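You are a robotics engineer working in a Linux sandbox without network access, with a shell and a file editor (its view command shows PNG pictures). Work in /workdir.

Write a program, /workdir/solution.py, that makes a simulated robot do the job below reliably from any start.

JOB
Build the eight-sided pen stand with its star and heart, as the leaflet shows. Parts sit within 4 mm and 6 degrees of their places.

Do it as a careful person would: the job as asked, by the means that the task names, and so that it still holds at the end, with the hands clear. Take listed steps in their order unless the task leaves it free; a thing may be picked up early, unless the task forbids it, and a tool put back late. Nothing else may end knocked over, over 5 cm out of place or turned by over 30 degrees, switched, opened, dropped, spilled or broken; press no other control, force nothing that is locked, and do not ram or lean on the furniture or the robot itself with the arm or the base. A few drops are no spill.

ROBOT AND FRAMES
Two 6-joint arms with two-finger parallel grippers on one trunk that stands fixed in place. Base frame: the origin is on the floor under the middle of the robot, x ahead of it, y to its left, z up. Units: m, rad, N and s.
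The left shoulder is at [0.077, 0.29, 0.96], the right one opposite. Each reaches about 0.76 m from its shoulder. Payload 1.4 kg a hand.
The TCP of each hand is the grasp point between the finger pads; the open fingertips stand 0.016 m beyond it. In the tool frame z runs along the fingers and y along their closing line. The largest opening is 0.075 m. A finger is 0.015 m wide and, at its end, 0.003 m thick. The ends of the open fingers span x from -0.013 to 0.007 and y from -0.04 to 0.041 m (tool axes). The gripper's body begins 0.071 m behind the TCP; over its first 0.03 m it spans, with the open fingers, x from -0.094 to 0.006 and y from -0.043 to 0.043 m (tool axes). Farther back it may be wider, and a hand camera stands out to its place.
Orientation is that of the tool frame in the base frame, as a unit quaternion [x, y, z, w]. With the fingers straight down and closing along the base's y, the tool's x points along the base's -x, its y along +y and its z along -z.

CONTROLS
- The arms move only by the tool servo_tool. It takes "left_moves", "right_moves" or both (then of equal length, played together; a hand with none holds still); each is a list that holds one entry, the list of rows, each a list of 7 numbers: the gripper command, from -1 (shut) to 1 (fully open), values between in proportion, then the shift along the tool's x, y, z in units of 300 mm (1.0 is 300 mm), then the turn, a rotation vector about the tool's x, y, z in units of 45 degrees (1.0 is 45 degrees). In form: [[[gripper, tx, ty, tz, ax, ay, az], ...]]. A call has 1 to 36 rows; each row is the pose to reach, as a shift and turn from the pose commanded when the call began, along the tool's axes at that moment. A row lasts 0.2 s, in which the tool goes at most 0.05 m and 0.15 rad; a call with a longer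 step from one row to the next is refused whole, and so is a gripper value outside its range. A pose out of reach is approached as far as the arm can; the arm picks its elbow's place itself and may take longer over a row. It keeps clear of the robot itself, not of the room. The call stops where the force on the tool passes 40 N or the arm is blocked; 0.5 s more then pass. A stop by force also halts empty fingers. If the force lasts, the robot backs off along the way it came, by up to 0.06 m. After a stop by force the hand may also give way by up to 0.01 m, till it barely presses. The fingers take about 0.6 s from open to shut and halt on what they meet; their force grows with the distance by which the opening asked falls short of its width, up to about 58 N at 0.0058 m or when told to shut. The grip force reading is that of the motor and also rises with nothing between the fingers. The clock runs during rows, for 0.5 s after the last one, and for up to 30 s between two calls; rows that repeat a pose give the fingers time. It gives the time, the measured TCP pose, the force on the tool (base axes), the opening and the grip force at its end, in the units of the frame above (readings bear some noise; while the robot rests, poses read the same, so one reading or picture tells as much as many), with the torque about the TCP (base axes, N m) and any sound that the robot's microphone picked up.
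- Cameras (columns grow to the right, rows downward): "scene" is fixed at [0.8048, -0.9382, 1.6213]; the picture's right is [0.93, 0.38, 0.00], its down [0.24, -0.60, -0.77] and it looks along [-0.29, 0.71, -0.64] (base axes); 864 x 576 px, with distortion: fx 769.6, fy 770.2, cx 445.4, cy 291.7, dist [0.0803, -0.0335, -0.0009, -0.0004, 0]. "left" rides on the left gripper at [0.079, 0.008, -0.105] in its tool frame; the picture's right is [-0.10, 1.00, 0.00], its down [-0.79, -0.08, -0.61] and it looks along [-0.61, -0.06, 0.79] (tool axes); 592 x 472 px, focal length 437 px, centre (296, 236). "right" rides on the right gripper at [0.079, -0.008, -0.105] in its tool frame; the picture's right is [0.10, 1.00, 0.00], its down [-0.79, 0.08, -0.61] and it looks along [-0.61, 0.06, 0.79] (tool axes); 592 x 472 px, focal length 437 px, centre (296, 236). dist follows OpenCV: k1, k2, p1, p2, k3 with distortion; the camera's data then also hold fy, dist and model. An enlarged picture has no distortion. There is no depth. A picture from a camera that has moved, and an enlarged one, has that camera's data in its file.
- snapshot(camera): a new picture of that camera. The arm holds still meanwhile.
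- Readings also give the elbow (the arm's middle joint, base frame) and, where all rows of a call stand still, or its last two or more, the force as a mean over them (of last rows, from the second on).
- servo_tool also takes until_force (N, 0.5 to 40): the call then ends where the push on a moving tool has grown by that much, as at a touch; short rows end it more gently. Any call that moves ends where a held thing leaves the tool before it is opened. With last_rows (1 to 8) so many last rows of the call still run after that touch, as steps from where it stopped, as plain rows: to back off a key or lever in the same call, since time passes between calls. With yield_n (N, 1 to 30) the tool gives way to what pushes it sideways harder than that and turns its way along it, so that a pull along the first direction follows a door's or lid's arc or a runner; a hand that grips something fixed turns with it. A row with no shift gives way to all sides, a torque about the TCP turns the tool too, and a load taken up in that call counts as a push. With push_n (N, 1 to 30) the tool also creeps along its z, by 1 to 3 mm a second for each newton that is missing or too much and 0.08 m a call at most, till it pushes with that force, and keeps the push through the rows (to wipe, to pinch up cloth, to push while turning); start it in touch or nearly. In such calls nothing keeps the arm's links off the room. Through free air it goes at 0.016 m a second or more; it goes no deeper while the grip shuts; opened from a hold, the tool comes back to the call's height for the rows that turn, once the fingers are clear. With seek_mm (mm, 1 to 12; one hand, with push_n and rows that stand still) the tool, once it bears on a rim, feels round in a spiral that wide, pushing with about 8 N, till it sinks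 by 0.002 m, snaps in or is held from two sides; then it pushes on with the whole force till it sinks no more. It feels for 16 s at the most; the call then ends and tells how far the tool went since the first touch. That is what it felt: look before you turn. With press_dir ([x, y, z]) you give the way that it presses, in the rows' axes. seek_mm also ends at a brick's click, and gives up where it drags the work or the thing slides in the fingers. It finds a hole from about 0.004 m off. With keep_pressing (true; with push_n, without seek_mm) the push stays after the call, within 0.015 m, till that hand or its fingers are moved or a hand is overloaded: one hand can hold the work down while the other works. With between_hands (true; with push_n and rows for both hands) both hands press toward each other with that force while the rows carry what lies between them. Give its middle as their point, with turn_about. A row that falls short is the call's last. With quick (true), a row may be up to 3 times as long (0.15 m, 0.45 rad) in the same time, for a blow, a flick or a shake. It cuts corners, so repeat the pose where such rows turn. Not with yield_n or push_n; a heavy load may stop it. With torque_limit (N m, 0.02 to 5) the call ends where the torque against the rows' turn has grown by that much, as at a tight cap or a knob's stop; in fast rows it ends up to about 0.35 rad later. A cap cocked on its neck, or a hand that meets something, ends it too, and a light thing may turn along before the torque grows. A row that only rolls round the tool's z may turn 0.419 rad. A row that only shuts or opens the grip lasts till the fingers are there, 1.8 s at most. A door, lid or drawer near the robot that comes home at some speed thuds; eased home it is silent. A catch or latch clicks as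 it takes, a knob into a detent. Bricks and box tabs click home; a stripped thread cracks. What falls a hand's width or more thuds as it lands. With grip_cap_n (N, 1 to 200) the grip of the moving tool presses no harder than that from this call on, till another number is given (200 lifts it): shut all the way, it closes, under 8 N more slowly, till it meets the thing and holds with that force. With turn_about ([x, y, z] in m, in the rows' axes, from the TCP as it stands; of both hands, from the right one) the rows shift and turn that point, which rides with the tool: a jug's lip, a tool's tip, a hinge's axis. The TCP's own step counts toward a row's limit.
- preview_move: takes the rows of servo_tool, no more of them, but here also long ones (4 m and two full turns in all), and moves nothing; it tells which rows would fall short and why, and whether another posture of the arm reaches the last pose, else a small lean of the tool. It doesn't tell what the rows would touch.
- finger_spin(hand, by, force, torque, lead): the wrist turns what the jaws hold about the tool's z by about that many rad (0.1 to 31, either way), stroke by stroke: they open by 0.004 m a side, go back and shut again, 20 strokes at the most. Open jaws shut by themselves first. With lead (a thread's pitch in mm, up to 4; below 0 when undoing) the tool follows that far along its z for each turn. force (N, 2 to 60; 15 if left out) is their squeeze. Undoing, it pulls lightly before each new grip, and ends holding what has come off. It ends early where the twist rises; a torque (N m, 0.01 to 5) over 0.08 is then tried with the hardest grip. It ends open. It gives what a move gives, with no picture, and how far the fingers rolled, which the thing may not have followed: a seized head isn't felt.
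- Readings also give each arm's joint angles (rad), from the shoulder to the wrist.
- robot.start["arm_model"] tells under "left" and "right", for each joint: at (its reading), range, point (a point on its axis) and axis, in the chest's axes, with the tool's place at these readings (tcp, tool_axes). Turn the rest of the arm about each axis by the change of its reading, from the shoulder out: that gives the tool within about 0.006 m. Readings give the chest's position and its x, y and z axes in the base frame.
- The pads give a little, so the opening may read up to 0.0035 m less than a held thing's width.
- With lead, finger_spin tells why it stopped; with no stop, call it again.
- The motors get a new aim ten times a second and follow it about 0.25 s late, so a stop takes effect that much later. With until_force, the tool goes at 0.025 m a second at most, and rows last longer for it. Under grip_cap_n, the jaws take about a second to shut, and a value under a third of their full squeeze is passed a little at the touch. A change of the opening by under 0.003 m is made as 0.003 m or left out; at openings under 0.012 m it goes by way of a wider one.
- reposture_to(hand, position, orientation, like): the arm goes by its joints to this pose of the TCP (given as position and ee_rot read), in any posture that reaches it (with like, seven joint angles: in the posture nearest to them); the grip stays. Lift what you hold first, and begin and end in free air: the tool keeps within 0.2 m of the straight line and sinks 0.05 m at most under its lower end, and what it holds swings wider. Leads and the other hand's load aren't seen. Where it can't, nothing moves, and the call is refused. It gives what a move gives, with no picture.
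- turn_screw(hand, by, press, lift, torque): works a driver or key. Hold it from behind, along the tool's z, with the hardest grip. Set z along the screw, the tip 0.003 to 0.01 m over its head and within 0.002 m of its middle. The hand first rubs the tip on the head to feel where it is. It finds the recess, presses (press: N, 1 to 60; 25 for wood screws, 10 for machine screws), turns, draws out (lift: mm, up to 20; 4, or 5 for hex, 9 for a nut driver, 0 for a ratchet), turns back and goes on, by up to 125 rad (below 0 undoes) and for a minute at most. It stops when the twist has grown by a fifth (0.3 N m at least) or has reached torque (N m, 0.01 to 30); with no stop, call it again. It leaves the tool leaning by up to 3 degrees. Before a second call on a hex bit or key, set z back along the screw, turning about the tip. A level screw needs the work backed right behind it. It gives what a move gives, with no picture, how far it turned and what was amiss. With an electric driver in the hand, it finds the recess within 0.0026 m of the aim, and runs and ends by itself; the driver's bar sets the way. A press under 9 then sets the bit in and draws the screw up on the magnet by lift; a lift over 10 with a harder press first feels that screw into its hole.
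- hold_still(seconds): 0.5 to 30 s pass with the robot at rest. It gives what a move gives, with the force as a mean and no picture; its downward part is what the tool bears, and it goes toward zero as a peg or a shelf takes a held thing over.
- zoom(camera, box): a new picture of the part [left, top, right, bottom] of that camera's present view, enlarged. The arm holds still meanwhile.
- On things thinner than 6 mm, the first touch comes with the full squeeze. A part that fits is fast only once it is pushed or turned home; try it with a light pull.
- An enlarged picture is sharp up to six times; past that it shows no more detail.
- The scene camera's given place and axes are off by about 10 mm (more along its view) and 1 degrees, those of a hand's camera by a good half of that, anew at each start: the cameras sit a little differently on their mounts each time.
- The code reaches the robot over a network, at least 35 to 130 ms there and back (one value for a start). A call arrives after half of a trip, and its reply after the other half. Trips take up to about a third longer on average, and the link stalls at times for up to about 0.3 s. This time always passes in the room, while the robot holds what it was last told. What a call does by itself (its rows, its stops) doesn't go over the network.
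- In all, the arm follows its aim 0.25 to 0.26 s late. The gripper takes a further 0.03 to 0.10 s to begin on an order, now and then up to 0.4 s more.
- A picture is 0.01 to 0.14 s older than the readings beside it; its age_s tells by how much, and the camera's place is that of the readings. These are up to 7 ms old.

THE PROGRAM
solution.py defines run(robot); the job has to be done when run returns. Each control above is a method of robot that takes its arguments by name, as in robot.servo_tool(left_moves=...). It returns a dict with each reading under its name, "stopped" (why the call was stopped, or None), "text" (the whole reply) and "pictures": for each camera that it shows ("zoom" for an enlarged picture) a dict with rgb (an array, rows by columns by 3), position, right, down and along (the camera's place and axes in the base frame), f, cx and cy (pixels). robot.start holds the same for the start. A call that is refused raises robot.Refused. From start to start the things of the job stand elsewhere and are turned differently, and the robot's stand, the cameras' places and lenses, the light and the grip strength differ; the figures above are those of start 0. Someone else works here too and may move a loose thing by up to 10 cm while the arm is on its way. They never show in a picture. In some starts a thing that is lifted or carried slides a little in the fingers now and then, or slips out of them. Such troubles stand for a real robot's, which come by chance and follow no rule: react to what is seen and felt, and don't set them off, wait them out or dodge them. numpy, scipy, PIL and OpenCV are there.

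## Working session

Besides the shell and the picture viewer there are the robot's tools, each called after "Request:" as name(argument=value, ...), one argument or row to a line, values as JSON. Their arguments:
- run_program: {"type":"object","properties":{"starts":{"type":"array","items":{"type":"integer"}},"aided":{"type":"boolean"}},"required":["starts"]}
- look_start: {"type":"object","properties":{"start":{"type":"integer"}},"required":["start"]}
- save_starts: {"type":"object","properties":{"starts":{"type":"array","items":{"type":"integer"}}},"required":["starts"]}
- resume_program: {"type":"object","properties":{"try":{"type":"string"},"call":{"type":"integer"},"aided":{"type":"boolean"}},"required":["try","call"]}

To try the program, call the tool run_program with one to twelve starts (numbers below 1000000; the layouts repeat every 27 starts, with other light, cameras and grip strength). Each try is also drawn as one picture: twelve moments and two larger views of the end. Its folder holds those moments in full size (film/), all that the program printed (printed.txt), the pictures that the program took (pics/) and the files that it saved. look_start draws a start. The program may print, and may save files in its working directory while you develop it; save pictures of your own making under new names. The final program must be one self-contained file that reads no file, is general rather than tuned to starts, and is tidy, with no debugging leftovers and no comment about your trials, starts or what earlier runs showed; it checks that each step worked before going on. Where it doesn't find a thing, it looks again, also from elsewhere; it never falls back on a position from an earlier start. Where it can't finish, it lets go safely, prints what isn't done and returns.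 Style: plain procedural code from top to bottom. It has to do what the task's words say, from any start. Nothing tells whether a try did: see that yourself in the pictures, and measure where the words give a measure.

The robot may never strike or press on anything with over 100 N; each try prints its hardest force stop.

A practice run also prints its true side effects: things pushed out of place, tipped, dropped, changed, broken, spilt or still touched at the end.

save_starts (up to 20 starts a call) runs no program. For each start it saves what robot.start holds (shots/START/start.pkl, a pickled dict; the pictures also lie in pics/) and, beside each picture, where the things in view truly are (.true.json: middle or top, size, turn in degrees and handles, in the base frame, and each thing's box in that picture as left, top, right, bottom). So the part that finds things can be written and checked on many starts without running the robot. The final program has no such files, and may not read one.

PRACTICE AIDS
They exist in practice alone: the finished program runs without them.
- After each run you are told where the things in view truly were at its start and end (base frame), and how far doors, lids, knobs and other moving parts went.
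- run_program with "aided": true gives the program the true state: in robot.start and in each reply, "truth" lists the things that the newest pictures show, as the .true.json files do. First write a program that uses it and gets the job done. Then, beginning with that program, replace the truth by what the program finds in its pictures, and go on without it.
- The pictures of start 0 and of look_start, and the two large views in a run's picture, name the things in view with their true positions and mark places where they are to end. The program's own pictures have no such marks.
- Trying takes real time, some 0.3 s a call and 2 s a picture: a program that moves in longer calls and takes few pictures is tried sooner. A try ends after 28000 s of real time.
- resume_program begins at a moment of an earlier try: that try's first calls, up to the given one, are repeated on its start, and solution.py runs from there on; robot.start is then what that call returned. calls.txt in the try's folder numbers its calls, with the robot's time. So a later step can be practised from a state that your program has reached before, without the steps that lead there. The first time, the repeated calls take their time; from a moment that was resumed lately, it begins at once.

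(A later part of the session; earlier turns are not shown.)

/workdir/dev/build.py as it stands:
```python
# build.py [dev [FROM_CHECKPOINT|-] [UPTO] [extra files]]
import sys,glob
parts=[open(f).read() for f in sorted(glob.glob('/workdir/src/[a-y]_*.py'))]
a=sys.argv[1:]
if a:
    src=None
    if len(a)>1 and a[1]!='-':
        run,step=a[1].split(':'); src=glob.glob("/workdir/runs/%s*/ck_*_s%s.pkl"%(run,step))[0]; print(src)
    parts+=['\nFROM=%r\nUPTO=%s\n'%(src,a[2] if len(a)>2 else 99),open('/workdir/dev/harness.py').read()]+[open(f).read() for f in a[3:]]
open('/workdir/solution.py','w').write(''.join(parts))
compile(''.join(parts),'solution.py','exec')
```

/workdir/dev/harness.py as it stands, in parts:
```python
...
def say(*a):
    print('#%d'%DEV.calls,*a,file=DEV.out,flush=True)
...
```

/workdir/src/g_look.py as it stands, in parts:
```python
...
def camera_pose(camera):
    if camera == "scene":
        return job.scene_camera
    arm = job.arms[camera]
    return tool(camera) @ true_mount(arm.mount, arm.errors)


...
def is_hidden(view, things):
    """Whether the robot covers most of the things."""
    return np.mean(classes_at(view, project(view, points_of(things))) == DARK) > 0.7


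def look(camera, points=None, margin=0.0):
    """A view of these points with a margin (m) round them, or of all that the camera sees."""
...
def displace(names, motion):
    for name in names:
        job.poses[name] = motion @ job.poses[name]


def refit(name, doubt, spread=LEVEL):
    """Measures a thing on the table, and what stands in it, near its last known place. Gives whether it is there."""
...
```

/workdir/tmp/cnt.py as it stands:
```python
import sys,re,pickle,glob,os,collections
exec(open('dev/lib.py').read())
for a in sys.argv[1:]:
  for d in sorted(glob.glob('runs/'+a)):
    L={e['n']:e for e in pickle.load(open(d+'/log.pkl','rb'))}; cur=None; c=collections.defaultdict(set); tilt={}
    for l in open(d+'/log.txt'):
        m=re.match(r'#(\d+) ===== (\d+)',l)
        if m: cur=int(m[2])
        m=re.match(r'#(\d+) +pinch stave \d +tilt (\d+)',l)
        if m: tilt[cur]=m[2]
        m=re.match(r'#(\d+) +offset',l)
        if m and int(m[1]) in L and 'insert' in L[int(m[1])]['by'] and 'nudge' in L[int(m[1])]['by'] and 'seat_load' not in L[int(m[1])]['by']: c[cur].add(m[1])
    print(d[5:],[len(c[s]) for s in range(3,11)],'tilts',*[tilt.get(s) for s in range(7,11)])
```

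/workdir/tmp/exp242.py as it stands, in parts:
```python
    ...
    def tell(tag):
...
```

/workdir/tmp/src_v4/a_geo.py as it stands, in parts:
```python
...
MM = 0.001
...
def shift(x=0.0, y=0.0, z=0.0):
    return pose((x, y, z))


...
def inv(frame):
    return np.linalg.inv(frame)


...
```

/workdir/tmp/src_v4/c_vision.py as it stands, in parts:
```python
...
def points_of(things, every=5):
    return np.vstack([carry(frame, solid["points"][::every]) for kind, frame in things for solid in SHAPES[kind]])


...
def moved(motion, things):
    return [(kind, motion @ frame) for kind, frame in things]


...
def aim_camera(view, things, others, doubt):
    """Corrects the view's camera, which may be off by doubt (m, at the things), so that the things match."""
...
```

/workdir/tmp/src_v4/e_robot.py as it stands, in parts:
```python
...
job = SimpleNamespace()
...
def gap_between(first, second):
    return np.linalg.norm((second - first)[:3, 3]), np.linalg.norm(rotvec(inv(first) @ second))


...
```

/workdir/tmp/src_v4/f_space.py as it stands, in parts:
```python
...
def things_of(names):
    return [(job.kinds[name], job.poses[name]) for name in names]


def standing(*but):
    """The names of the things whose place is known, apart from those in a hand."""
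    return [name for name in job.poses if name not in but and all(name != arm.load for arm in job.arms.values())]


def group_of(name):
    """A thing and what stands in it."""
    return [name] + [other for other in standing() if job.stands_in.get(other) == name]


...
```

Request:
run_program(
  starts=[83,111,317,414,569],
  aided=true,
)

```text
start 83: the program ran to its end; ended at 868 s after 539 calls; force stops 0; side effects: none; picture: runs/066_start83/film.png
truly, at the start (base frame, m): pen stand base middle [0.595, -0.016, 0.76], turned 151.0 degrees; card liner middle [0.517, -0.155, 0.776], turned 156.0 degrees; eight-sided rim middle [0.701, -0.173, 0.749], turned -37.0 degrees; card star middle [0.447, 0.199, 0.814], turned -34.0 degrees; card heart middle [0.496, 0.164, 0.784], turned -34.0 degrees; plain stave middle [0.344, 0.041, 0.803], turned -34.0 degrees; green stave middle [0.369, 0.079, 0.803], turned -34.0 degrees; plain stave middle [0.414, 0.048, 0.803], turned -34.0 degrees; green stave middle [0.388, 0.01, 0.803], turned -34.0 degrees; plain stave middle [0.44, 0.087, 0.803], turned -34.0 degrees; green stave middle [0.395, 0.117, 0.803], turned -34.0 degrees; plain stave middle [0.421, 0.155, 0.803], turned -34.0 degrees; green stave middle [0.466, 0.125, 0.803], turned -34.0 degrees; stave holder middle [0.416, 0.1, 0.75], turned -34.0 degrees; pen stand leaflet middle [0.707, 0.18, 0.873], turned -51.0 degrees
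truly, at the end (base frame, m): pen stand base middle [0.508, -0.023, 0.76], turned 14.0 degrees; card liner middle [0.534, -0.016, 0.806], turned 37.0 degrees; eight-sided rim middle [0.533, -0.017, 0.866], turned -31.0 degrees; card star middle [0.451, -0.013, 0.822], turned 14.0 degrees; card heart middle [0.464, -0.059, 0.792], turned 14.0 degrees; plain stave middle [0.563, -0.009, 0.811], turned -75.0 degrees; green stave middle [0.549, 0.01, 0.811], turned -30.0 degrees; plain stave middle [0.541, -0.047, 0.811], turned -164.0 degrees; green stave middle [0.56, -0.033, 0.811], turned -120.0 degrees; plain stave middle [0.526, 0.013, 0.811], turned -166.0 degrees; green stave middle [0.517, -0.043, 0.811], turned -30.0 degrees; plain stave middle [0.503, -0.024, 0.811], turned -76.0 degrees; green stave middle [0.507, -0.001, 0.811], turned -121.0 degrees; stave holder middle [0.415, 0.1, 0.75], turned -34.0 degrees; pen stand leaflet middle [0.707, 0.18, 0.873], turned -51.0 degrees
#539 FINAL 12 parts; off: []
#539 end 875s

start 111: the program ran to its end; ended at 840 s after 532 calls; force stops 0; side effects: none; picture: runs/066_start111/film.png
truly, at the start (base frame, m): pen stand base middle [0.534, -0.014, 0.76], turned 27.0 degrees; card liner middle [0.685, -0.081, 0.776], turned 29.0 degrees; eight-sided rim middle [0.618, -0.198, 0.749], turned 109.0 degrees; card star middle [0.459, 0.18, 0.814], turned -44.0 degrees; card heart middle [0.501, 0.137, 0.784], turned -44.0 degrees; plain stave middle [0.33, 0.042, 0.803], turned -44.0 degrees; green stave middle [0.362, 0.075, 0.803], turned -44.0 degrees; plain stave middle [0.401, 0.038, 0.803], turned -44.0 degrees; green stave middle [0.369, 0.005, 0.803], turned -44.0 degrees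; plain stave middle [0.432, 0.071, 0.803], turned -44.0 degrees; green stave middle [0.394, 0.109, 0.803], turned -44.0 degrees; plain stave middle [0.426, 0.142, 0.803], turned -44.0 degrees; green stave middle [0.464, 0.104, 0.803], turned -44.0 degrees; stave holder middle [0.411, 0.088, 0.75], turned -44.0 degrees; pen stand leaflet middle [0.739, 0.132, 0.873], turned -49.0 degrees
truly, at the end (base frame, m): pen stand base middle [0.5, -0.027, 0.76], turned 13.0 degrees; card liner middle [0.526, -0.022, 0.806], turned 1.0 degrees; eight-sided rim middle [0.525, -0.021, 0.866], turned 102.0 degrees; card star middle [0.444, -0.015, 0.822], turned 12.0 degrees; card heart middle [0.455, -0.063, 0.792], turned 13.0 degrees; plain stave middle [0.532, -0.052, 0.811], turned -167.0 degrees; green stave middle [0.542, 0.004, 0.811], turned -32.0 degrees; plain stave middle [0.555, -0.015, 0.811], turned -77.0 degrees; green stave middle [0.552, -0.038, 0.811], turned -122.0 degrees; plain stave middle [0.495, -0.029, 0.811], turned -78.0 degrees; green stave middle [0.509, -0.048, 0.811], turned -33.0 degrees; plain stave middle [0.519, 0.009, 0.811], turned -168.0 degrees; green stave middle [0.5, -0.006, 0.811], turned -123.0 degrees; stave holder middle [0.41, 0.089, 0.75], turned -44.0 degrees
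#532 FINAL 12 parts; off: ['cahe r82 a-162 z14 t3']
#532 end 866s

start 317: the program ran to its end; ended at 864 s after 524 calls; force stops 0; side effects: none; picture: runs/066_start317/film.png
truly, at the start (base frame, m): pen stand base middle [0.641, -0.149, 0.76], turned 122.0 degrees; card liner middle [0.78, -0.065, 0.776], turned -35.0 degrees; eight-sided rim middle [0.537, 0.017, 0.749], turned -92.0 degrees; card star middle [0.464, 0.203, 0.814], turned -46.0 degrees; card heart middle [0.505, 0.159, 0.784], turned -46.0 degrees; plain stave middle [0.331, 0.07, 0.803], turned -46.0 degrees; green stave middle [0.364, 0.102, 0.803], turned -46.0 degrees; plain stave middle [0.402, 0.063, 0.803], turned -46.0 degrees; green stave middle [0.369, 0.031, 0.803], turned -46.0 degrees; plain stave middle [0.435, 0.095, 0.803], turned -46.0 degrees; green stave middle [0.397, 0.134, 0.803], turned -46.0 degrees; plain stave middle [0.43, 0.166, 0.803], turned -46.0 degrees; green stave middle [0.468, 0.127, 0.803], turned -46.0 degrees; stave holder middle [0.414, 0.113, 0.75], turned -46.0 degrees
truly, at the end (base frame, m): pen stand base middle [0.485, -0.019, 0.76], turned 14.0 degrees; card liner middle [0.511, -0.013, 0.806], turned -155.0 degrees; eight-sided rim middle [0.512, -0.013, 0.866], turned -122.0 degrees; card star middle [0.429, -0.008, 0.822], turned 14.0 degrees; card heart middle [0.441, -0.054, 0.792], turned 14.0 degrees; plain stave middle [0.541, -0.005, 0.811], turned -76.0 degrees; green stave middle [0.527, 0.013, 0.811], turned -31.0 degrees; plain stave middle [0.519, -0.043, 0.811], turned -166.0 degrees; green stave middle [0.538, -0.029, 0.811], turned -121.0 degrees; plain stave middle [0.503, 0.018, 0.811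], turned -167.0 degrees; green stave middle [0.495, -0.039, 0.811], turned -31.0 degrees; plain stave middle [0.482, -0.019, 0.811], turned -76.0 degrees; green stave middle [0.484, 0.003, 0.811], turned -121.0 degrees; stave holder middle [0.413, 0.114, 0.75], turned -46.0 degrees
#524 FINAL 12 parts; off: ['plst r29 a179 z14 t2']
#524 end 869s

start 414: the program ran to its end; ended at 1016 s after 593 calls; force stops 0; side effects: none; picture: runs/066_start414/film.png
truly, at the start (base frame, m): pen stand base middle [0.637, 0.027, 0.76], turned 40.0 degrees; card liner middle [0.511, -0.076, 0.776], turned 21.0 degrees; eight-sided rim middle [0.734, -0.084, 0.749], turned 47.0 degrees; card star middle [0.525, 0.209, 0.814], turned -37.0 degrees; card heart middle [0.571, 0.172, 0.784], turned -37.0 degrees; plain stave middle [0.414, 0.056, 0.803], turned -37.0 degrees; green stave middle [0.441, 0.093, 0.803], turned -37.0 degrees; plain stave middle [0.484, 0.061, 0.803], turned -37.0 degrees; green stave middle [0.457, 0.024, 0.803], turned -37.0 degrees; plain stave middle [0.512, 0.097, 0.803], turned -37.0 degrees; green stave middle [0.469, 0.13, 0.803], turned -37.0 degrees; plain stave middle [0.496, 0.167, 0.803], turned -37.0 degrees; green stave middle [0.54, 0.134, 0.803], turned -37.0 degrees; stave holder middle [0.489, 0.111, 0.75], turned -37.0 degrees
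truly, at the end (base frame, m): pen stand base middle [0.573, -0.014, 0.76], turned 19.0 degrees; card liner middle [0.597, -0.005, 0.806], turned -20.0 degrees; eight-sided rim middle [0.598, -0.005, 0.866], turned 64.0 degrees; card star middle [0.517, -0.008, 0.822], turned 19.0 degrees; card heart middle [0.532, -0.053, 0.792], turned 18.0 degrees; plain stave middle [0.609, -0.035, 0.811], turned -161.0 degrees; green stave middle [0.612, 0.022, 0.811], turned -26.0 degrees; plain stave middle [0.627, 0.005, 0.811], turned -71.0 degrees; green stave middle [0.625, -0.019, 0.811], turned -116.0 degrees; plain stave middle [0.568, -0.016, 0.811], turned -71.0 degrees; green stave middle [0.585, -0.034, 0.811], turned -26.0 degrees; plain stave middle [0.588, 0.025, 0.811], turned -161.0 degrees; green stave middle [0.569, 0.008, 0.811], turned -116.0 degrees; stave holder middle [0.488, 0.112, 0.75], turned -37.0 degrees
#78 Trouble: the liner is not where it was
#593 FINAL 12 parts; off: []
#593 end 930s

start 569: the program ran to its end; ended at 817 s after 527 calls; force stops 0; side effects: none; picture: runs/066_start569/film.png
truly, at the start (base frame, m): pen stand base middle [0.595, -0.016, 0.76], turned 151.0 degrees; card liner middle [0.517, -0.155, 0.776], turned 156.0 degrees; eight-sided rim middle [0.701, -0.172, 0.749], turned -37.0 degrees; card star middle [0.447, 0.199, 0.814], turned -34.0 degrees; card heart middle [0.496, 0.164, 0.784], turned -34.0 degrees; plain stave middle [0.344, 0.041, 0.803], turned -34.0 degrees; green stave middle [0.369, 0.079, 0.803], turned -34.0 degrees; plain stave middle [0.414, 0.049, 0.803], turned -34.0 degrees; green stave middle [0.388, 0.01, 0.803], turned -34.0 degrees; plain stave middle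 [0.44, 0.087, 0.803], turned -34.0 degrees; green stave middle [0.395, 0.117, 0.803], turned -34.0 degrees; plain stave middle [0.421, 0.155, 0.803], turned -34.0 degrees; green stave middle [0.466, 0.125, 0.803], turned -34.0 degrees; stave holder middle [0.416, 0.1, 0.75], turned -34.0 degrees; pen stand leaflet middle [0.707, 0.18, 0.873], turned -51.0 degrees
truly, at the end (base frame, m): pen stand base middle [0.51, -0.02, 0.76], turned 15.0 degrees; card liner middle [0.536, -0.013, 0.806], turned 41.0 degrees; eight-sided rim middle [0.536, -0.013, 0.866], turned -30.0 degrees; card star middle [0.454, -0.009, 0.822], turned 15.0 degrees; card heart middle [0.466, -0.056, 0.792], turned 15.0 degrees; plain stave middle [0.566, -0.005, 0.811], turned -75.0 degrees; green stave middle [0.551, 0.014, 0.811], turned -30.0 degrees; plain stave middle [0.544, -0.043, 0.811], turned -165.0 degrees; green stave middle [0.562, -0.029, 0.811], turned -120.0 degrees; plain stave middle [0.528, 0.016, 0.811], turned -165.0 degrees; green stave middle [0.52, -0.041, 0.811], turned -29.0 degrees; plain stave middle [0.506, -0.021, 0.811], turned -75.0 degrees; green stave middle [0.509, 0.002, 0.811], turned -120.0 degrees; stave holder middle [0.415, 0.1, 0.75], turned -34.0 degrees; pen stand leaflet middle [0.707, 0.18, 0.873], turned -51.0 degrees
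#527 FINAL 12 parts; off: []
#527 end 827s
```

```bash
cd /workdir; python3 tmp/cnt.py '066_*'; for d in runs/066_*; do echo == $d; grep COVER $d/log.txt | awk '{k=$3" "$5; n[k]++; if($4>0.7)h[k]++} END{for(k in n) printf "%s: %d>0.4, %d hidden; ",k,n[k],h[k]; print ""}'; grep -c HIDDEN $d/log.txt; done; echo; awk '/===== 13/,0' runs/066_start317/log.txt | grep -v offset | cut -c1-190 | head -40; grep -B4 -A6 TROUBLE runs/066_start414/log.txt | cut -c1-150
```

```text
066_start111 [1, 1, 1, 1, 1, 1, 1, 1] tilts 35 35 40 40
066_start317 [1, 1, 1, 1, 1, 1, 1, 1] tilts 35 35 35 35
066_start414 [1, 2, 1, 2, 1, 1, 1, 1] tilts 40 40 50 50
066_start569 [1, 1, 1, 1, 1, 1, 1, 1] tilts 35 35 35 35
066_start83 [1, 2, 1, 1, 1, 1, 1, 1] tilts 35 35 35 35
== runs/066_start111
base stand_views: 10>0.4, 7 hidden; 
2
== runs/066_start317
base stand_views: 8>0.4, 7 hidden; holder refit: 3>0.4, 0 hidden; 
1
== runs/066_start414

1
== runs/066_start569

1
== runs/066_start83
base stand_views: 4>0.4, 0 hidden; 
0

#480 ===== 13 set the heart 805s
#481   refit base True 0.86 (-0.0 -0.0 0.0 | 0.0 0.0 0.0)
#482     COVER holder 0.66 refit
#482   refit holder True 0.62 (-0.2 0.1 0.0 | 0.0 0.0 0.1)
#486   refit holder True 0.82 (0.0 -0.1 0.0 | -0.0 0.0 -0.0)
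#486   inplace holder True [86.2 62.5 82.1]
#488   pinch heart  tilt 70 off -29 width 0.0042 (1.4 1.3 -0.2 | -0.3 0.3 -0.4)
#493     COVER base 0.95 stand_views
#494   measure  [82.1 91.5 83.1] change (-2.6 0.1 -1.5 | 0.0 0.3 -0.1) err [-0.5 -1.1  0.7] at (-0.7 -19.6 17.5 | 2.5 -9.5 -0.1)
#497     COVER base 0.94 stand_views
#498   measure  [83.1 96.8 88.9] change (0.5 -0.1 0.4 | -0.0 0.0 -0.0) err [-0.5 -0.6  0.9] at (1.8 1.6 8.8 | 2.0 -10.0 0.3)
#500     COVER base 0.94 stand_views
#501   measure  [88.9 96.4 93.1] change (0.2 0.0 0.1 | -0.0 0.1 -0.0) err [-0.7 -0.9  0.9] at (1.8 2.3 7.8 | 2.0 -10.0 0.3)
#503     COVER base 0.94 stand_views
#504   measure  [93.1 95.8 91.7] change (0.4 0.1 -0.0 | 0.0 -0.2 -0.0) err [ 0.4 -0.8  0.8] at (3.0 1.2 8.9 | 1.6 -10.4 0.3)
#510     COVER base 0.90 stand_views
#511   measure  [91.7 96.8 93.1] change (0.5 -0.1 -0.3 | 0.0 -0.4 0.0) err [-0.8 -1.2  1. ] at (0.6 -0.4 -14.6 | 0.2 -0.8 0.0)
#513     COVER base 0.91 stand_views
#514   confirm heart [93.1 93.9 86.7] (-0.2 0.2 0.4 | 0.2 0.7 -0.1) err [-0.3  0.4  0. ]
#517     COVER base 0.83 stand_views
#518   confirm heart [86.7 94.9 93.7] (-0.3 0.3 0.6 | 0.3 0.1 -0.1) err [-1.1 -0.6  0.2]
#518 TRUTH cali r1 a-35 z30 t0, eiri r2 a-23 z117 t0, cast r81 a163 z14 t0, cahe r81 a-163 z14 t0, plst r32 a0 z14 t0, grst r31 a43 z14 t1, plst r32 a-88 z14 t0, grst r32 a-44 z14 t0, plst r
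#518 ===== 14 make sure that the star still stands straight 861s
#521   refit base True 0.89 (-0.2 0.0 0.0 | 0.0 0.0 -0.0)
#523   confirm star [91.8 96.4 89.5] (-0.6 -0.1 -0.1 | -0.1 0.3 0.3) err [-0.6 -0.1 -0.5]
#523 TRUTH cali r1 a-35 z30 t0, eiri r2 a-23 z117 t0, cast r81 a163 z14 t0, cahe r81 a-163 z14 t0, plst r32 a0 z14 t0, grst r31 a43 z14 t1, plst r32 a-88 z14 t0, grst r32 a-44 z14 t0, plst r
#523 REGROUP
#524 TRUTH cali r1 a-35 z30 t0, eiri r2 a-23 z117 t0, cast r81 a163 z14 t0, cahe r81 a-163 z14 t0, plst r32 a0 z14 t0, grst r31 a43 z14 t1, plst r32 a-88 z14 t0, grst r32 a-44 z14 t0, plst r
#524 FINAL 12 parts; off: ['plst r29 a179 z14 t2']
#524 end 869s
#74   refit liner True 1.00 (-0.0 -0.1 -0.0 | 0.0 0.0 -9.5)
#78   refit liner True 0.96 (45.5 31.7 -0.0 | 0.0 0.0 1.2)
#78   inplace liner False [100.  100.   95.8]
#78   pinch liner STUCK tilt 45 off 0 width 0.0746 (-17.2 -0.0 -18.4 | -0.1 0.0 -0.2)
#78 TROUBLE the liner is not where it was
#78 REGROUP
#81   refit liner True 1.00 (-0.1 -0.2 -0.0 | -0.0 -0.0 4.1)
#82   refit base True 0.91 (0.0 -0.0 0.0 | -0.0 0.0 0.0)
#83   refit liner True 1.00 (0.0 -0.1 -0.0 | 0.0 0.0 -2.7)
#84   refit liner True 1.00 (0.0 -0.0 -0.0 | -0.0 0.0 -1.8)
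#88   refit liner True 0.98 (-0.0 0.3 -0.0 | -0.0 0.0 -0.5)
```

```bash
cd /workdir && cat > tmp/hid2.py <<'EOF'

_is_in_place=is_in_place
def is_in_place(name):
    names=group_of(name); things,others=things_of(names),things_of(standing(*names))
    views={h:look(h,points_of(things),0.02) for h in job.arms}
    out=[]
    for d in (0,15,30,50):
        for h in job.arms:
            out.append('%d%s:'%(d,h[0])+'/'.join('%.2f'%aim_camera(dict(views[h]),moved(shift(d*MM*np.cos(a),d*MM*np.sin(a)),things),others,8*MM) for a in ((0,2,4) if d else (0,))))
    say('  HANDS',name,*out)
    return _is_in_place(name)
EOF
python3 dev/build.py dev - 99 tmp/hid2.py
```

```text
(no output)
```

Request:
run_program(
  starts=[317,569],
  aided=true,
)

```text
start 317: the program ran to its end; ended at 859 s after 567 calls; force stops 0; side effects: none; picture: runs/067_start317/film.png
truly, at the start (base frame, m): pen stand base middle [0.641, -0.149, 0.76], turned 122.0 degrees; card liner middle [0.78, -0.065, 0.776], turned -35.0 degrees; eight-sided rim middle [0.537, 0.017, 0.749], turned -92.0 degrees; card star middle [0.464, 0.203, 0.814], turned -46.0 degrees; card heart middle [0.505, 0.159, 0.784], turned -46.0 degrees; plain stave middle [0.331, 0.07, 0.803], turned -46.0 degrees; green stave middle [0.364, 0.102, 0.803], turned -46.0 degrees; plain stave middle [0.402, 0.063, 0.803], turned -46.0 degrees; green stave middle [0.369, 0.031, 0.803], turned -46.0 degrees; plain stave middle [0.435, 0.095, 0.803], turned -46.0 degrees; green stave middle [0.397, 0.134, 0.803], turned -46.0 degrees; plain stave middle [0.43, 0.166, 0.803], turned -46.0 degrees; green stave middle [0.468, 0.127, 0.803], turned -46.0 degrees; stave holder middle [0.414, 0.113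, 0.75], turned -46.0 degrees
truly, at the end (base frame, m): pen stand base middle [0.487, -0.021, 0.76], turned 15.0 degrees; card liner middle [0.513, -0.014, 0.806], turned -155.0 degrees; eight-sided rim middle [0.513, -0.012, 0.866], turned -121.0 degrees; card star middle [0.431, -0.011, 0.822], turned 14.0 degrees; card heart middle [0.444, -0.057, 0.792], turned 14.0 degrees; plain stave middle [0.543, -0.006, 0.811], turned -75.0 degrees; green stave middle [0.528, 0.013, 0.811], turned -30.0 degrees; plain stave middle [0.521, -0.044, 0.811], turned -165.0 degrees; green stave middle [0.539, -0.029, 0.811], turned -119.0 degrees; plain stave middle [0.504, 0.017, 0.811], turned -165.0 degrees; green stave middle [0.497, -0.04, 0.811], turned -30.0 degrees; plain stave middle [0.484, -0.022, 0.811], turned -75.0 degrees; green stave middle [0.486, 0.001, 0.811], turned -120.0 degrees; stave holder middle [0.413, 0.114, 0.75], turned -46.0 degrees
#567 FINAL 12 parts; off: []
#567 end 829s

start 569: the program ran to its end; ended at 840 s after 577 calls; force stops 0; side effects: none; picture: runs/067_start569/film.png
truly, at the start (base frame, m): pen stand base middle [0.595, -0.016, 0.76], turned 151.0 degrees; card liner middle [0.517, -0.155, 0.776], turned 156.0 degrees; eight-sided rim middle [0.701, -0.172, 0.749], turned -37.0 degrees; card star middle [0.447, 0.199, 0.814], turned -34.0 degrees; card heart middle [0.496, 0.164, 0.784], turned -34.0 degrees; plain stave middle [0.344, 0.041, 0.803], turned -34.0 degrees; green stave middle [0.369, 0.079, 0.803], turned -34.0 degrees; plain stave middle [0.414, 0.049, 0.803], turned -34.0 degrees; green stave middle [0.388, 0.01, 0.803], turned -34.0 degrees; plain stave middle [0.44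, 0.087, 0.803], turned -34.0 degrees; green stave middle [0.395, 0.117, 0.803], turned -34.0 degrees; plain stave middle [0.421, 0.155, 0.803], turned -34.0 degrees; green stave middle [0.466, 0.125, 0.803], turned -34.0 degrees; stave holder middle [0.416, 0.1, 0.75], turned -34.0 degrees; pen stand leaflet middle [0.707, 0.18, 0.873], turned -51.0 degrees
truly, at the end (base frame, m): pen stand base middle [0.51, -0.024, 0.76], turned 14.0 degrees; card liner middle [0.536, -0.017, 0.806], turned 36.0 degrees; eight-sided rim middle [0.536, -0.017, 0.866], turned -31.0 degrees; card star middle [0.455, -0.016, 0.822], turned 14.0 degrees; card heart middle [0.466, -0.061, 0.792], turned 14.0 degrees; plain stave middle [0.566, -0.01, 0.811], turned -75.0 degrees; green stave middle [0.552, 0.01, 0.811], turned -31.0 degrees; plain stave middle [0.543, -0.048, 0.811], turned -165.0 degrees; green stave middle [0.562, -0.034, 0.811], turned -120.0 degrees; plain stave middle [0.528, 0.013, 0.811], turned -166.0 degrees; green stave middle [0.52, -0.044, 0.811], turned -30.0 degrees; plain stave middle [0.506, -0.025, 0.811], turned -76.0 degrees; green stave middle [0.508, -0.002, 0.811], turned -120.0 degrees; stave holder middle [0.415, 0.101, 0.75], turned -34.0 degrees; pen stand leaflet middle [0.707, 0.18, 0.873], turned -51.0 degrees
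#577 FINAL 12 parts; off: ['cast r80 a165 z14 t3', 'cahe r82 a-162 z14 t3']
#577 end 847s
```

```bash
cd /workdir && grep -h HANDS runs/067_*/log.txt | cut -c1-170
```

```text
#48   HANDS rim 0l:0.96 0r:0.88 15l:0.96/0.97/0.91 15r:0.45/0.81/0.32 30l:0.00/0.08/0.08 30r:0.12/0.24/0.29 50l:0.00/0.00/0.00 50r:0.00/0.00/0.00
#68   HANDS base 0l:0.97 0r:0.96 15l:0.90/0.96/0.95 15r:0.78/0.95/0.89 30l:0.08/0.69/0.15 30r:0.24/0.12/0.12 50l:0.07/0.04/0.06 50r:0.11/0.11/0.09
#85   HANDS liner 0l:0.97 0r:1.00 15l:0.00/1.00/0.00 15r:1.00/1.00/0.59 30l:0.00/0.00/0.00 30r:0.58/0.00/0.00 50l:0.00/0.00/0.00 50r:0.00/0.00/0.00
#118   HANDS holder 0l:0.92 0r:0.96 15l:0.19/0.42/0.12 15r:0.96/0.92/0.95 30l:0.05/0.31/0.08 30r:0.16/0.11/0.50 50l:0.13/0.38/0.18 50r:0.04/0.04/0.33
#147   HANDS holder 0l:0.96 0r:0.94 15l:0.25/0.31/0.06 15r:0.94/0.91/0.95 30l:0.15/0.36/0.09 30r:0.13/0.10/0.49 50l:0.09/0.00/0.12 50r:0.04/0.03/0.29
#184   HANDS base 0l:0.87 0r:0.95 15l:0.63/0.88/0.87 15r:0.09/0.85/0.85 30l:0.08/0.44/0.07 30r:0.00/0.00/0.00 50l:0.03/0.08/0.00 50r:0.00/0.05/0.26
#201   HANDS holder 0l:0.88 0r:0.95 15l:0.26/0.54/0.12 15r:0.95/0.89/0.94 30l:0.14/0.00/0.08 30r:0.11/0.04/0.43 50l:0.14/0.00/0.24 50r:0.03/0.06/0.22
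#233   HANDS holder 0l:0.88 0r:0.96 15l:0.44/0.79/0.29 15r:0.97/0.91/0.96 30l:0.06/0.08/0.19 30r:0.09/0.03/0.44 50l:0.09/0.09/0.31 50r:0.02/0.05/0.20
#278   HANDS base 0l:0.88 0r:0.81 15l:0.68/0.86/0.82 15r:0.81/0.79/0.10 30l:0.10/0.78/0.15 30r:0.16/0.07/0.07 50l:0.08/0.14/0.08 50r:0.13/0.15/0.02
#295   HANDS holder 0l:0.95 0r:0.93 15l:0.00/0.89/0.00 15r:0.94/0.90/0.92 30l:0.00/0.00/0.00 30r:0.07/0.02/0.78 50l:0.14/0.00/0.11 50r:0.03/0.00/0.15
#327   HANDS holder 0l:0.98 0r:0.96 15l:0.15/0.71/0.10 15r:0.95/0.89/0.92 30l:0.07/0.00/0.00 30r:0.10/0.03/0.85 50l:0.06/0.00/0.00 50r:0.02/0.04/0.25
#358   HANDS base 0l:0.62 0r:0.64 15l:0.55/0.59/0.62 15r:0.10/0.67/0.16 30l:0.05/0.28/0.07 30r:0.07/0.12/0.00 50l:0.04/0.06/0.05 50r:0.00/0.08/0.26
#376   HANDS holder 0l:0.98 0r:0.94 15l:0.41/0.62/0.28 15r:0.95/0.82/0.95 30l:0.09/0.00/0.22 30r:0.09/0.02/0.47 50l:0.10/0.00/0.35 50r:0.02/0.05/0.30
#404   HANDS holder 0l:0.80 0r:0.93 15l:0.63/0.74/0.26 15r:0.85/0.84/0.92 30l:0.12/0.08/0.24 30r:0.02/0.00/0.82 50l:0.06/0.00/0.20 50r:0.00/0.00/0.19
#436   HANDS rim 0l:0.85 0r:0.85 15l:0.85/0.82/0.85 15r:0.53/0.85/0.67 30l:0.14/0.69/0.15 30r:0.23/0.18/0.13 50l:0.00/0.00/0.00 50r:0.26/0.00/0.00
#480   HANDS holder 0l:0.81 0r:0.90 15l:0.11/0.78/0.34 15r:0.91/0.80/0.92 30l:0.08/0.05/0.32 30r:0.03/0.03/0.65 50l:0.11/0.00/0.17 50r:0.00/0.00/0.29
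#528   HANDS holder 0l:0.85 0r:0.96 15l:0.46/0.69/0.00 15r:0.48/0.20/0.81 30l:0.00/0.66/0.00 30r:0.30/0.00/0.55 50l:0.00/0.00/0.00 50r:0.00/0.00/0.50
#44   HANDS base 0l:0.88 0r:0.89 15l:0.82/0.82/0.79 15r:0.73/0.91/0.57 30l:0.12/0.08/0.07 30r:0.12/0.12/0.24 50l:0.06/0.05/0.02 50r:0.08/0.11/0.19
#62   HANDS liner 0l:1.00 0r:0.99 15l:1.00/1.00/1.00 15r:0.68/0.95/0.67 30l:0.00/0.28/0.00 30r:0.54/0.00/0.64 50l:0.00/0.25/0.00 50r:0.38/0.00/0.00
#91   HANDS holder 0l:0.98 0r:0.94 15l:0.20/0.87/0.11 15r:0.25/0.93/0.93 30l:0.13/0.34/0.07 30r:0.09/0.04/0.55 50l:0.13/0.20/0.19 50r:0.12/0.08/0.20
#120   HANDS holder 0l:1.00 0r:0.92 15l:0.28/0.28/0.07 15r:0.11/0.92/0.92 30l:0.17/0.16/0.05 30r:0.11/0.04/0.87 50l:0.06/0.00/0.11 50r:0.08/0.10/0.16
#156   HANDS base 0l:0.82 0r:0.94 15l:0.80/0.79/0.57 15r:0.13/0.60/0.85 30l:0.08/0.36/0.08 30r:0.15/0.00/0.19 50l:0.01/0.05/0.03 50r:0.20/0.00/0.59
#173   HANDS holder 0l:0.98 0r:0.92 15l:0.52/0.93/0.16 15r:0.88/0.93/0.92 30l:0.18/0.05/0.11 30r:0.08/0.04/0.89 50l:0.05/0.05/0.28 50r:0.03/0.06/0.15
#208   HANDS holder 0l:0.86 0r:0.95 15l:0.65/0.70/0.13 15r:0.26/0.95/0.95 30l:0.09/0.12/0.12 30r:0.04/0.00/0.90 50l:0.07/0.10/0.27 50r:0.03/0.05/0.17
#246   HANDS base 0l:0.88 0r:0.81 15l:0.83/0.87/0.75 15r:0.83/0.57/0.33 30l:0.11/0.80/0.11 30r:0.14/0.16/0.08 50l:0.07/0.09/0.09 50r:0.04/0.15/0.15
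#263   HANDS holder 0l:0.85 0r:0.93 15l:0.45/0.66/0.00 15r:0.88/0.93/0.93 30l:0.18/0.00/0.00 30r:0.02/0.00/0.90 50l:0.19/0.00/0.11 50r:0.04/0.07/0.19
#291   HANDS holder 0l:0.91 0r:0.96 15l:0.34/0.91/0.00 15r:0.39/0.95/0.96 30l:0.04/0.00/0.10 30r:0.02/0.00/0.91 50l:0.10/0.00/0.09 50r:0.02/0.00/0.14
#327   HANDS base 0l:0.73 0r:0.71 15l:0.70/0.73/0.68 15r:0.11/0.70/0.39 30l:0.09/0.44/0.08 30r:0.10/0.16/0.17 50l:0.03/0.03/0.06 50r:0.08/0.16/0.12
#344   HANDS holder 0l:0.94 0r:0.93 15l:0.35/0.76/0.24 15r:0.21/0.93/0.94 30l:0.17/0.00/0.18 30r:0.02/0.00/0.87 50l:0.12/0.00/0.32 50r:0.04/0.00/0.17
#372   HANDS holder 0l:0.88 0r:0.91 15l:0.31/0.80/0.30 15r:0.06/0.92/0.92 30l:0.09/0.00/0.24 30r:0.03/0.00/0.88 50l:0.07/0.00/0.18 50r:0.03/0.00/0.16
#411   HANDS rim 0l:0.62 0r:0.91 15l:0.00/0.64/0.00 15r:0.41/0.94/0.89 30l:0.00/0.00/0.00 30r:0.36/0.15/0.20 50l:0.00/0.00/0.00 50r:0.28/0.00/0.00
#456   HANDS holder 0l:0.80 0r:0.93 15l:0.47/0.80/0.29 15r:0.82/0.90/0.94 30l:0.06/0.00/0.25 30r:0.00/0.02/0.87 50l:0.08/0.00/0.19 50r:0.00/0.00/0.13
#536   HANDS holder 0l:0.46 0r:0.97 15l:0.59/0.52/0.00 15r:0.79/0.86/0.83 30l:0.21/0.00/0.12 30r:0.05/0.00/0.79 50l:0.17/0.00/0.00 50r:0.05/0.00/0.25
```

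```bash
cd /workdir && python3 - <<'EOF'
def sub(f,a,b):
    s=open(f).read(); assert s.count(a)==1,(f,a,s.count(a)); open(f,'w').write(s.replace(a,b))
sub('src/g_look.py','''def is_in_place(name):
    """Whether a thing is still where it was. If the robot hides it from the scene camera, the hands' cameras tell."""
    before, names = job.poses[name], group_of(name)
    if refit(name, 0.02):
        return gap_between(before, job.poses[name])[0] <= 5 * MM
    things, others = things_of(names), things_of(standing(*names))
    return is_hidden(look("scene", points_of(things), 0.03), things) and any(
        aim_camera(look(hand, points_of(things), 0.02), things, others, 8 * MM) > 0.6 for hand in job.arms)
''','''def hand_sees(hand, name):
    """Whether a hand's camera shows a thing at its last known place."""
    names = group_of(name)
    view = look(hand, points_of(things_of(names)), 0.02)
    share = aim_camera(view, things_of(names), things_of(standing(*names)), 8 * MM)
    seen = camera_pose(hand) @ inv(view["camera"]) @ job.poses[name]
    return share > 0.6 and gap_between(seen, job.poses[name])[0] < 8 * MM


def is_in_place(name):
    """Whether a thing is still where it was. If the robot hides it from the scene camera, the hands' cameras tell."""
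    before, things = job.poses[name], things_of(group_of(name))
    if refit(name, 0.02):
        return gap_between(before, job.poses[name])[0] <= 5 * MM
    return is_hidden(look("scene", points_of(things), 0.03), things) and any(hand_sees(hand, name) for hand in job.arms)
''')
EOF
cat > tmp/hid2.py <<'EOF'

_is_in_place=is_in_place
def is_in_place(name):
    out=[]
    for d,a in ((0,0),(15,2),(30,4)):
        m=shift(d*MM*np.cos(a),d*MM*np.sin(a)); keep=dict(job.poses); displace(group_of(name),m)
        out.append('%d:'%d+''.join('YN'[not hand_sees(h,name)] for h in job.arms)); job.poses.update(keep)
    say('  HANDS',name,*out)
    return _is_in_place(name)
EOF
python3 dev/build.py dev - 99 tmp/hid2.py
```

```text
(no output)
```

Request:
run_program(
  starts=[414],
  aided=true,
)

```text
start 414: the program ran to its end; ended at 986 s after 672 calls; force stops 0; side effects: none; picture: runs/068_start414/film.png
truly, at the start (base frame, m): pen stand base middle [0.637, 0.027, 0.76], turned 40.0 degrees; card liner middle [0.511, -0.076, 0.776], turned 21.0 degrees; eight-sided rim middle [0.734, -0.084, 0.749], turned 47.0 degrees; card star middle [0.525, 0.209, 0.814], turned -37.0 degrees; card heart middle [0.571, 0.172, 0.784], turned -37.0 degrees; plain stave middle [0.414, 0.056, 0.803], turned -37.0 degrees; green stave middle [0.441, 0.093, 0.803], turned -37.0 degrees; plain stave middle [0.484, 0.061, 0.803], turned -37.0 degrees; green stave middle [0.457, 0.024, 0.803], turned -37.0 degrees; plain stave middle [0.512, 0.097, 0.803], turned -37.0 degrees; green stave middle [0.469, 0.13, 0.803], turned -37.0 degrees; plain stave middle [0.496, 0.167, 0.803], turned -37.0 degrees; green stave middle [0.54, 0.134, 0.803], turned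 -37.0 degrees; stave holder middle [0.489, 0.111, 0.75], turned -37.0 degrees
truly, at the end (base frame, m): pen stand base middle [0.568, -0.017, 0.76], turned 20.0 degrees; card liner middle [0.592, -0.009, 0.806], turned -15.0 degrees; eight-sided rim middle [0.593, -0.007, 0.866], turned 65.0 degrees; card star middle [0.512, -0.012, 0.822], turned 20.0 degrees; card heart middle [0.528, -0.057, 0.792], turned 19.0 degrees; plain stave middle [0.603, -0.037, 0.811], turned -160.0 degrees; green stave middle [0.606, 0.019, 0.811], turned -26.0 degrees; plain stave middle [0.621, 0.002, 0.811], turned -70.0 degrees; green stave middle [0.62, -0.022, 0.811], turned -115.0 degrees; plain stave middle [0.563, -0.019, 0.811], turned -71.0 degrees; green stave middle [0.58, -0.037, 0.811], turned -25.0 degrees; plain stave middle [0.582, 0.02, 0.811], turned -160.0 degrees; green stave middle [0.565, 0.005, 0.811], turned -115.0 degrees; stave holder middle [0.488, 0.112, 0.75], turned -37.0 degrees
#672 FINAL 12 parts; off: []
#672 end 972s
```

```bash
cd /workdir && grep -h HANDS runs/068_*/log.txt | cut -c1-170
```

```text
#52   HANDS liner 0:YY 15:NN 30:NN
#75   HANDS base 0:YY 15:NN 30:NN
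#97   HANDS liner 0:NY 15:NN 30:NN
#130   HANDS holder 0:YY 15:NN 30:NN
#162   HANDS holder 0:YY 15:NN 30:NN
#203   HANDS base 0:YY 15:NN 30:NN
#224   HANDS base 0:YY 15:NN 30:NN
#245   HANDS holder 0:YY 15:NN 30:NN
#277   HANDS holder 0:YY 15:NN 30:NN
#311   HANDS base 0:YY 15:NN 30:NN
#332   HANDS holder 0:YY 15:NN 30:NN
#365   HANDS holder 0:YY 15:NN 30:NN
#404   HANDS base 0:YY 15:NN 30:NN
#426   HANDS base 0:YN 15:NN 30:NN
#447   HANDS holder 0:YY 15:NN 30:NN
#493   HANDS holder 0:YY 15:NN 30:NN
#539   HANDS rim 0:YY 15:NN 30:NN
#583   HANDS holder 0:NY 15:NN 30:NN
#631   HANDS holder 0:YY 15:NN 30:NN
```

```bash
cd /workdir && python3 dev/build.py && cp solution.py final_v5.py && diff final_v4.py solution.py; grep -n "truth\|open(\|DEV\|pickle" solution.py; python3 -m pyflakes solution.py 2>&1 | head
```

```text
506a507,513
> def link_points(hand, q):
>     """Points along the upper arm and the forearm."""
>     upper = about(2, SIDE[hand] * q[0], shoulder(hand)) @ about(1, q[1], (0.02, 0, 0))
>     lower = upper @ about(1, q[2], (0, 0, UPPER_ARM)) @ shift(x=-FOREARM_SET)
>     return np.vstack([carry(link, np.outer(np.linspace(0, UPPER_ARM, 16), UP)) for link in (upper, lower)])
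> 
> 
792a800,815
> def darken_links(view):
>     """Counts the arms' white links in a view as dark, like the rest of the robot. What shows beside them is spared."""
>     links = np.zeros_like(view["classes"])
>     for point in np.vstack([link_points(hand, joints(hand)) for hand in job.arms]):
>         depth = carry(inv(view["camera"]), point)[2]
>         if depth > 0.06:
>             cv2.circle(links, project(view, point).astype(int).tolist(), int(0.055 * view["f"] / depth), 1, -1)
>     beside_colour = cv2.dilate((view["classes"] > DARK).astype(np.uint8), np.ones((17, 17)))
>     view["classes"][links > beside_colour] = DARK
> 
> 
> def is_hidden(view, things):
>     """Whether the robot covers most of the things."""
>     return np.mean(classes_at(view, project(view, points_of(things))) == DARK) > 0.7
> 
> 
804c827,830
<     return dict(make_view(reply["pictures"]["zoom"], whole["white"]), camera=camera_pose(camera))
---
>     view = dict(make_view(reply["pictures"]["zoom"], whole["white"]), camera=camera_pose(camera))
>     if camera == "scene" and points is not None:
>         darken_links(view)
>     return view
897c923
<     there = share > (0.7 if job.kinds[name] == "liner" else 0.5)
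---
>     there = share > (0.7 if job.kinds[name] == "liner" else 0.5) and not is_hidden(view, things)
902a929,945
> def hand_sees(hand, name):
>     """Whether a hand's camera shows a thing at its last known place."""
>     names = group_of(name)
>     view = look(hand, points_of(things_of(names)), 0.02)
>     share = aim_camera(view, things_of(names), things_of(standing(*names)), 8 * MM)
>     seen = camera_pose(hand) @ inv(view["camera"]) @ job.poses[name]
>     return share > 0.6 and gap_between(seen, job.poses[name])[0] < 8 * MM
> 
> 
> def is_in_place(name):
>     """Whether a thing is still where it was. If the robot hides it from the scene camera, the hands' cameras tell."""
>     before, things = job.poses[name], things_of(group_of(name))
>     if refit(name, 0.02):
>         return gap_between(before, job.poses[name])[0] <= 5 * MM
>     return is_hidden(look("scene", points_of(things), 0.03), things) and any(hand_sees(hand, name) for hand in job.arms)
> 
> 
928c971,975
<     """Makes sure of where a thing on the table is."""
---
>     """Makes sure of where a thing on the table is. If it doesn't show there, the hands first get out of the view."""
>     if refit(name, 0.02):
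>         return
>     for hand in job.arms:
>         park(hand)
1146,1147c1193
<     before = job.poses[support]
<     if not refit(support, 0.02) or gap_between(before, job.poses[support])[0] > 5 * MM:
---
>     if not is_in_place(support):
1186c1232,1235
<         if camera == "scene":
---
>         if camera != "scene":
>             if aim_camera(view, base, others, 8 * MM) >= 0.4:
>                 views.append(view)
>         elif not is_hidden(view, base):
1191,1193d1239
<         else:
<             share = aim_camera(view, base, others, 8 * MM)
<         if share >= 0.4:
1194a1241,1242
>     if not views:
>         raise Stuck("the base is not to be seen")
python3.13: No module named pyflakes
```

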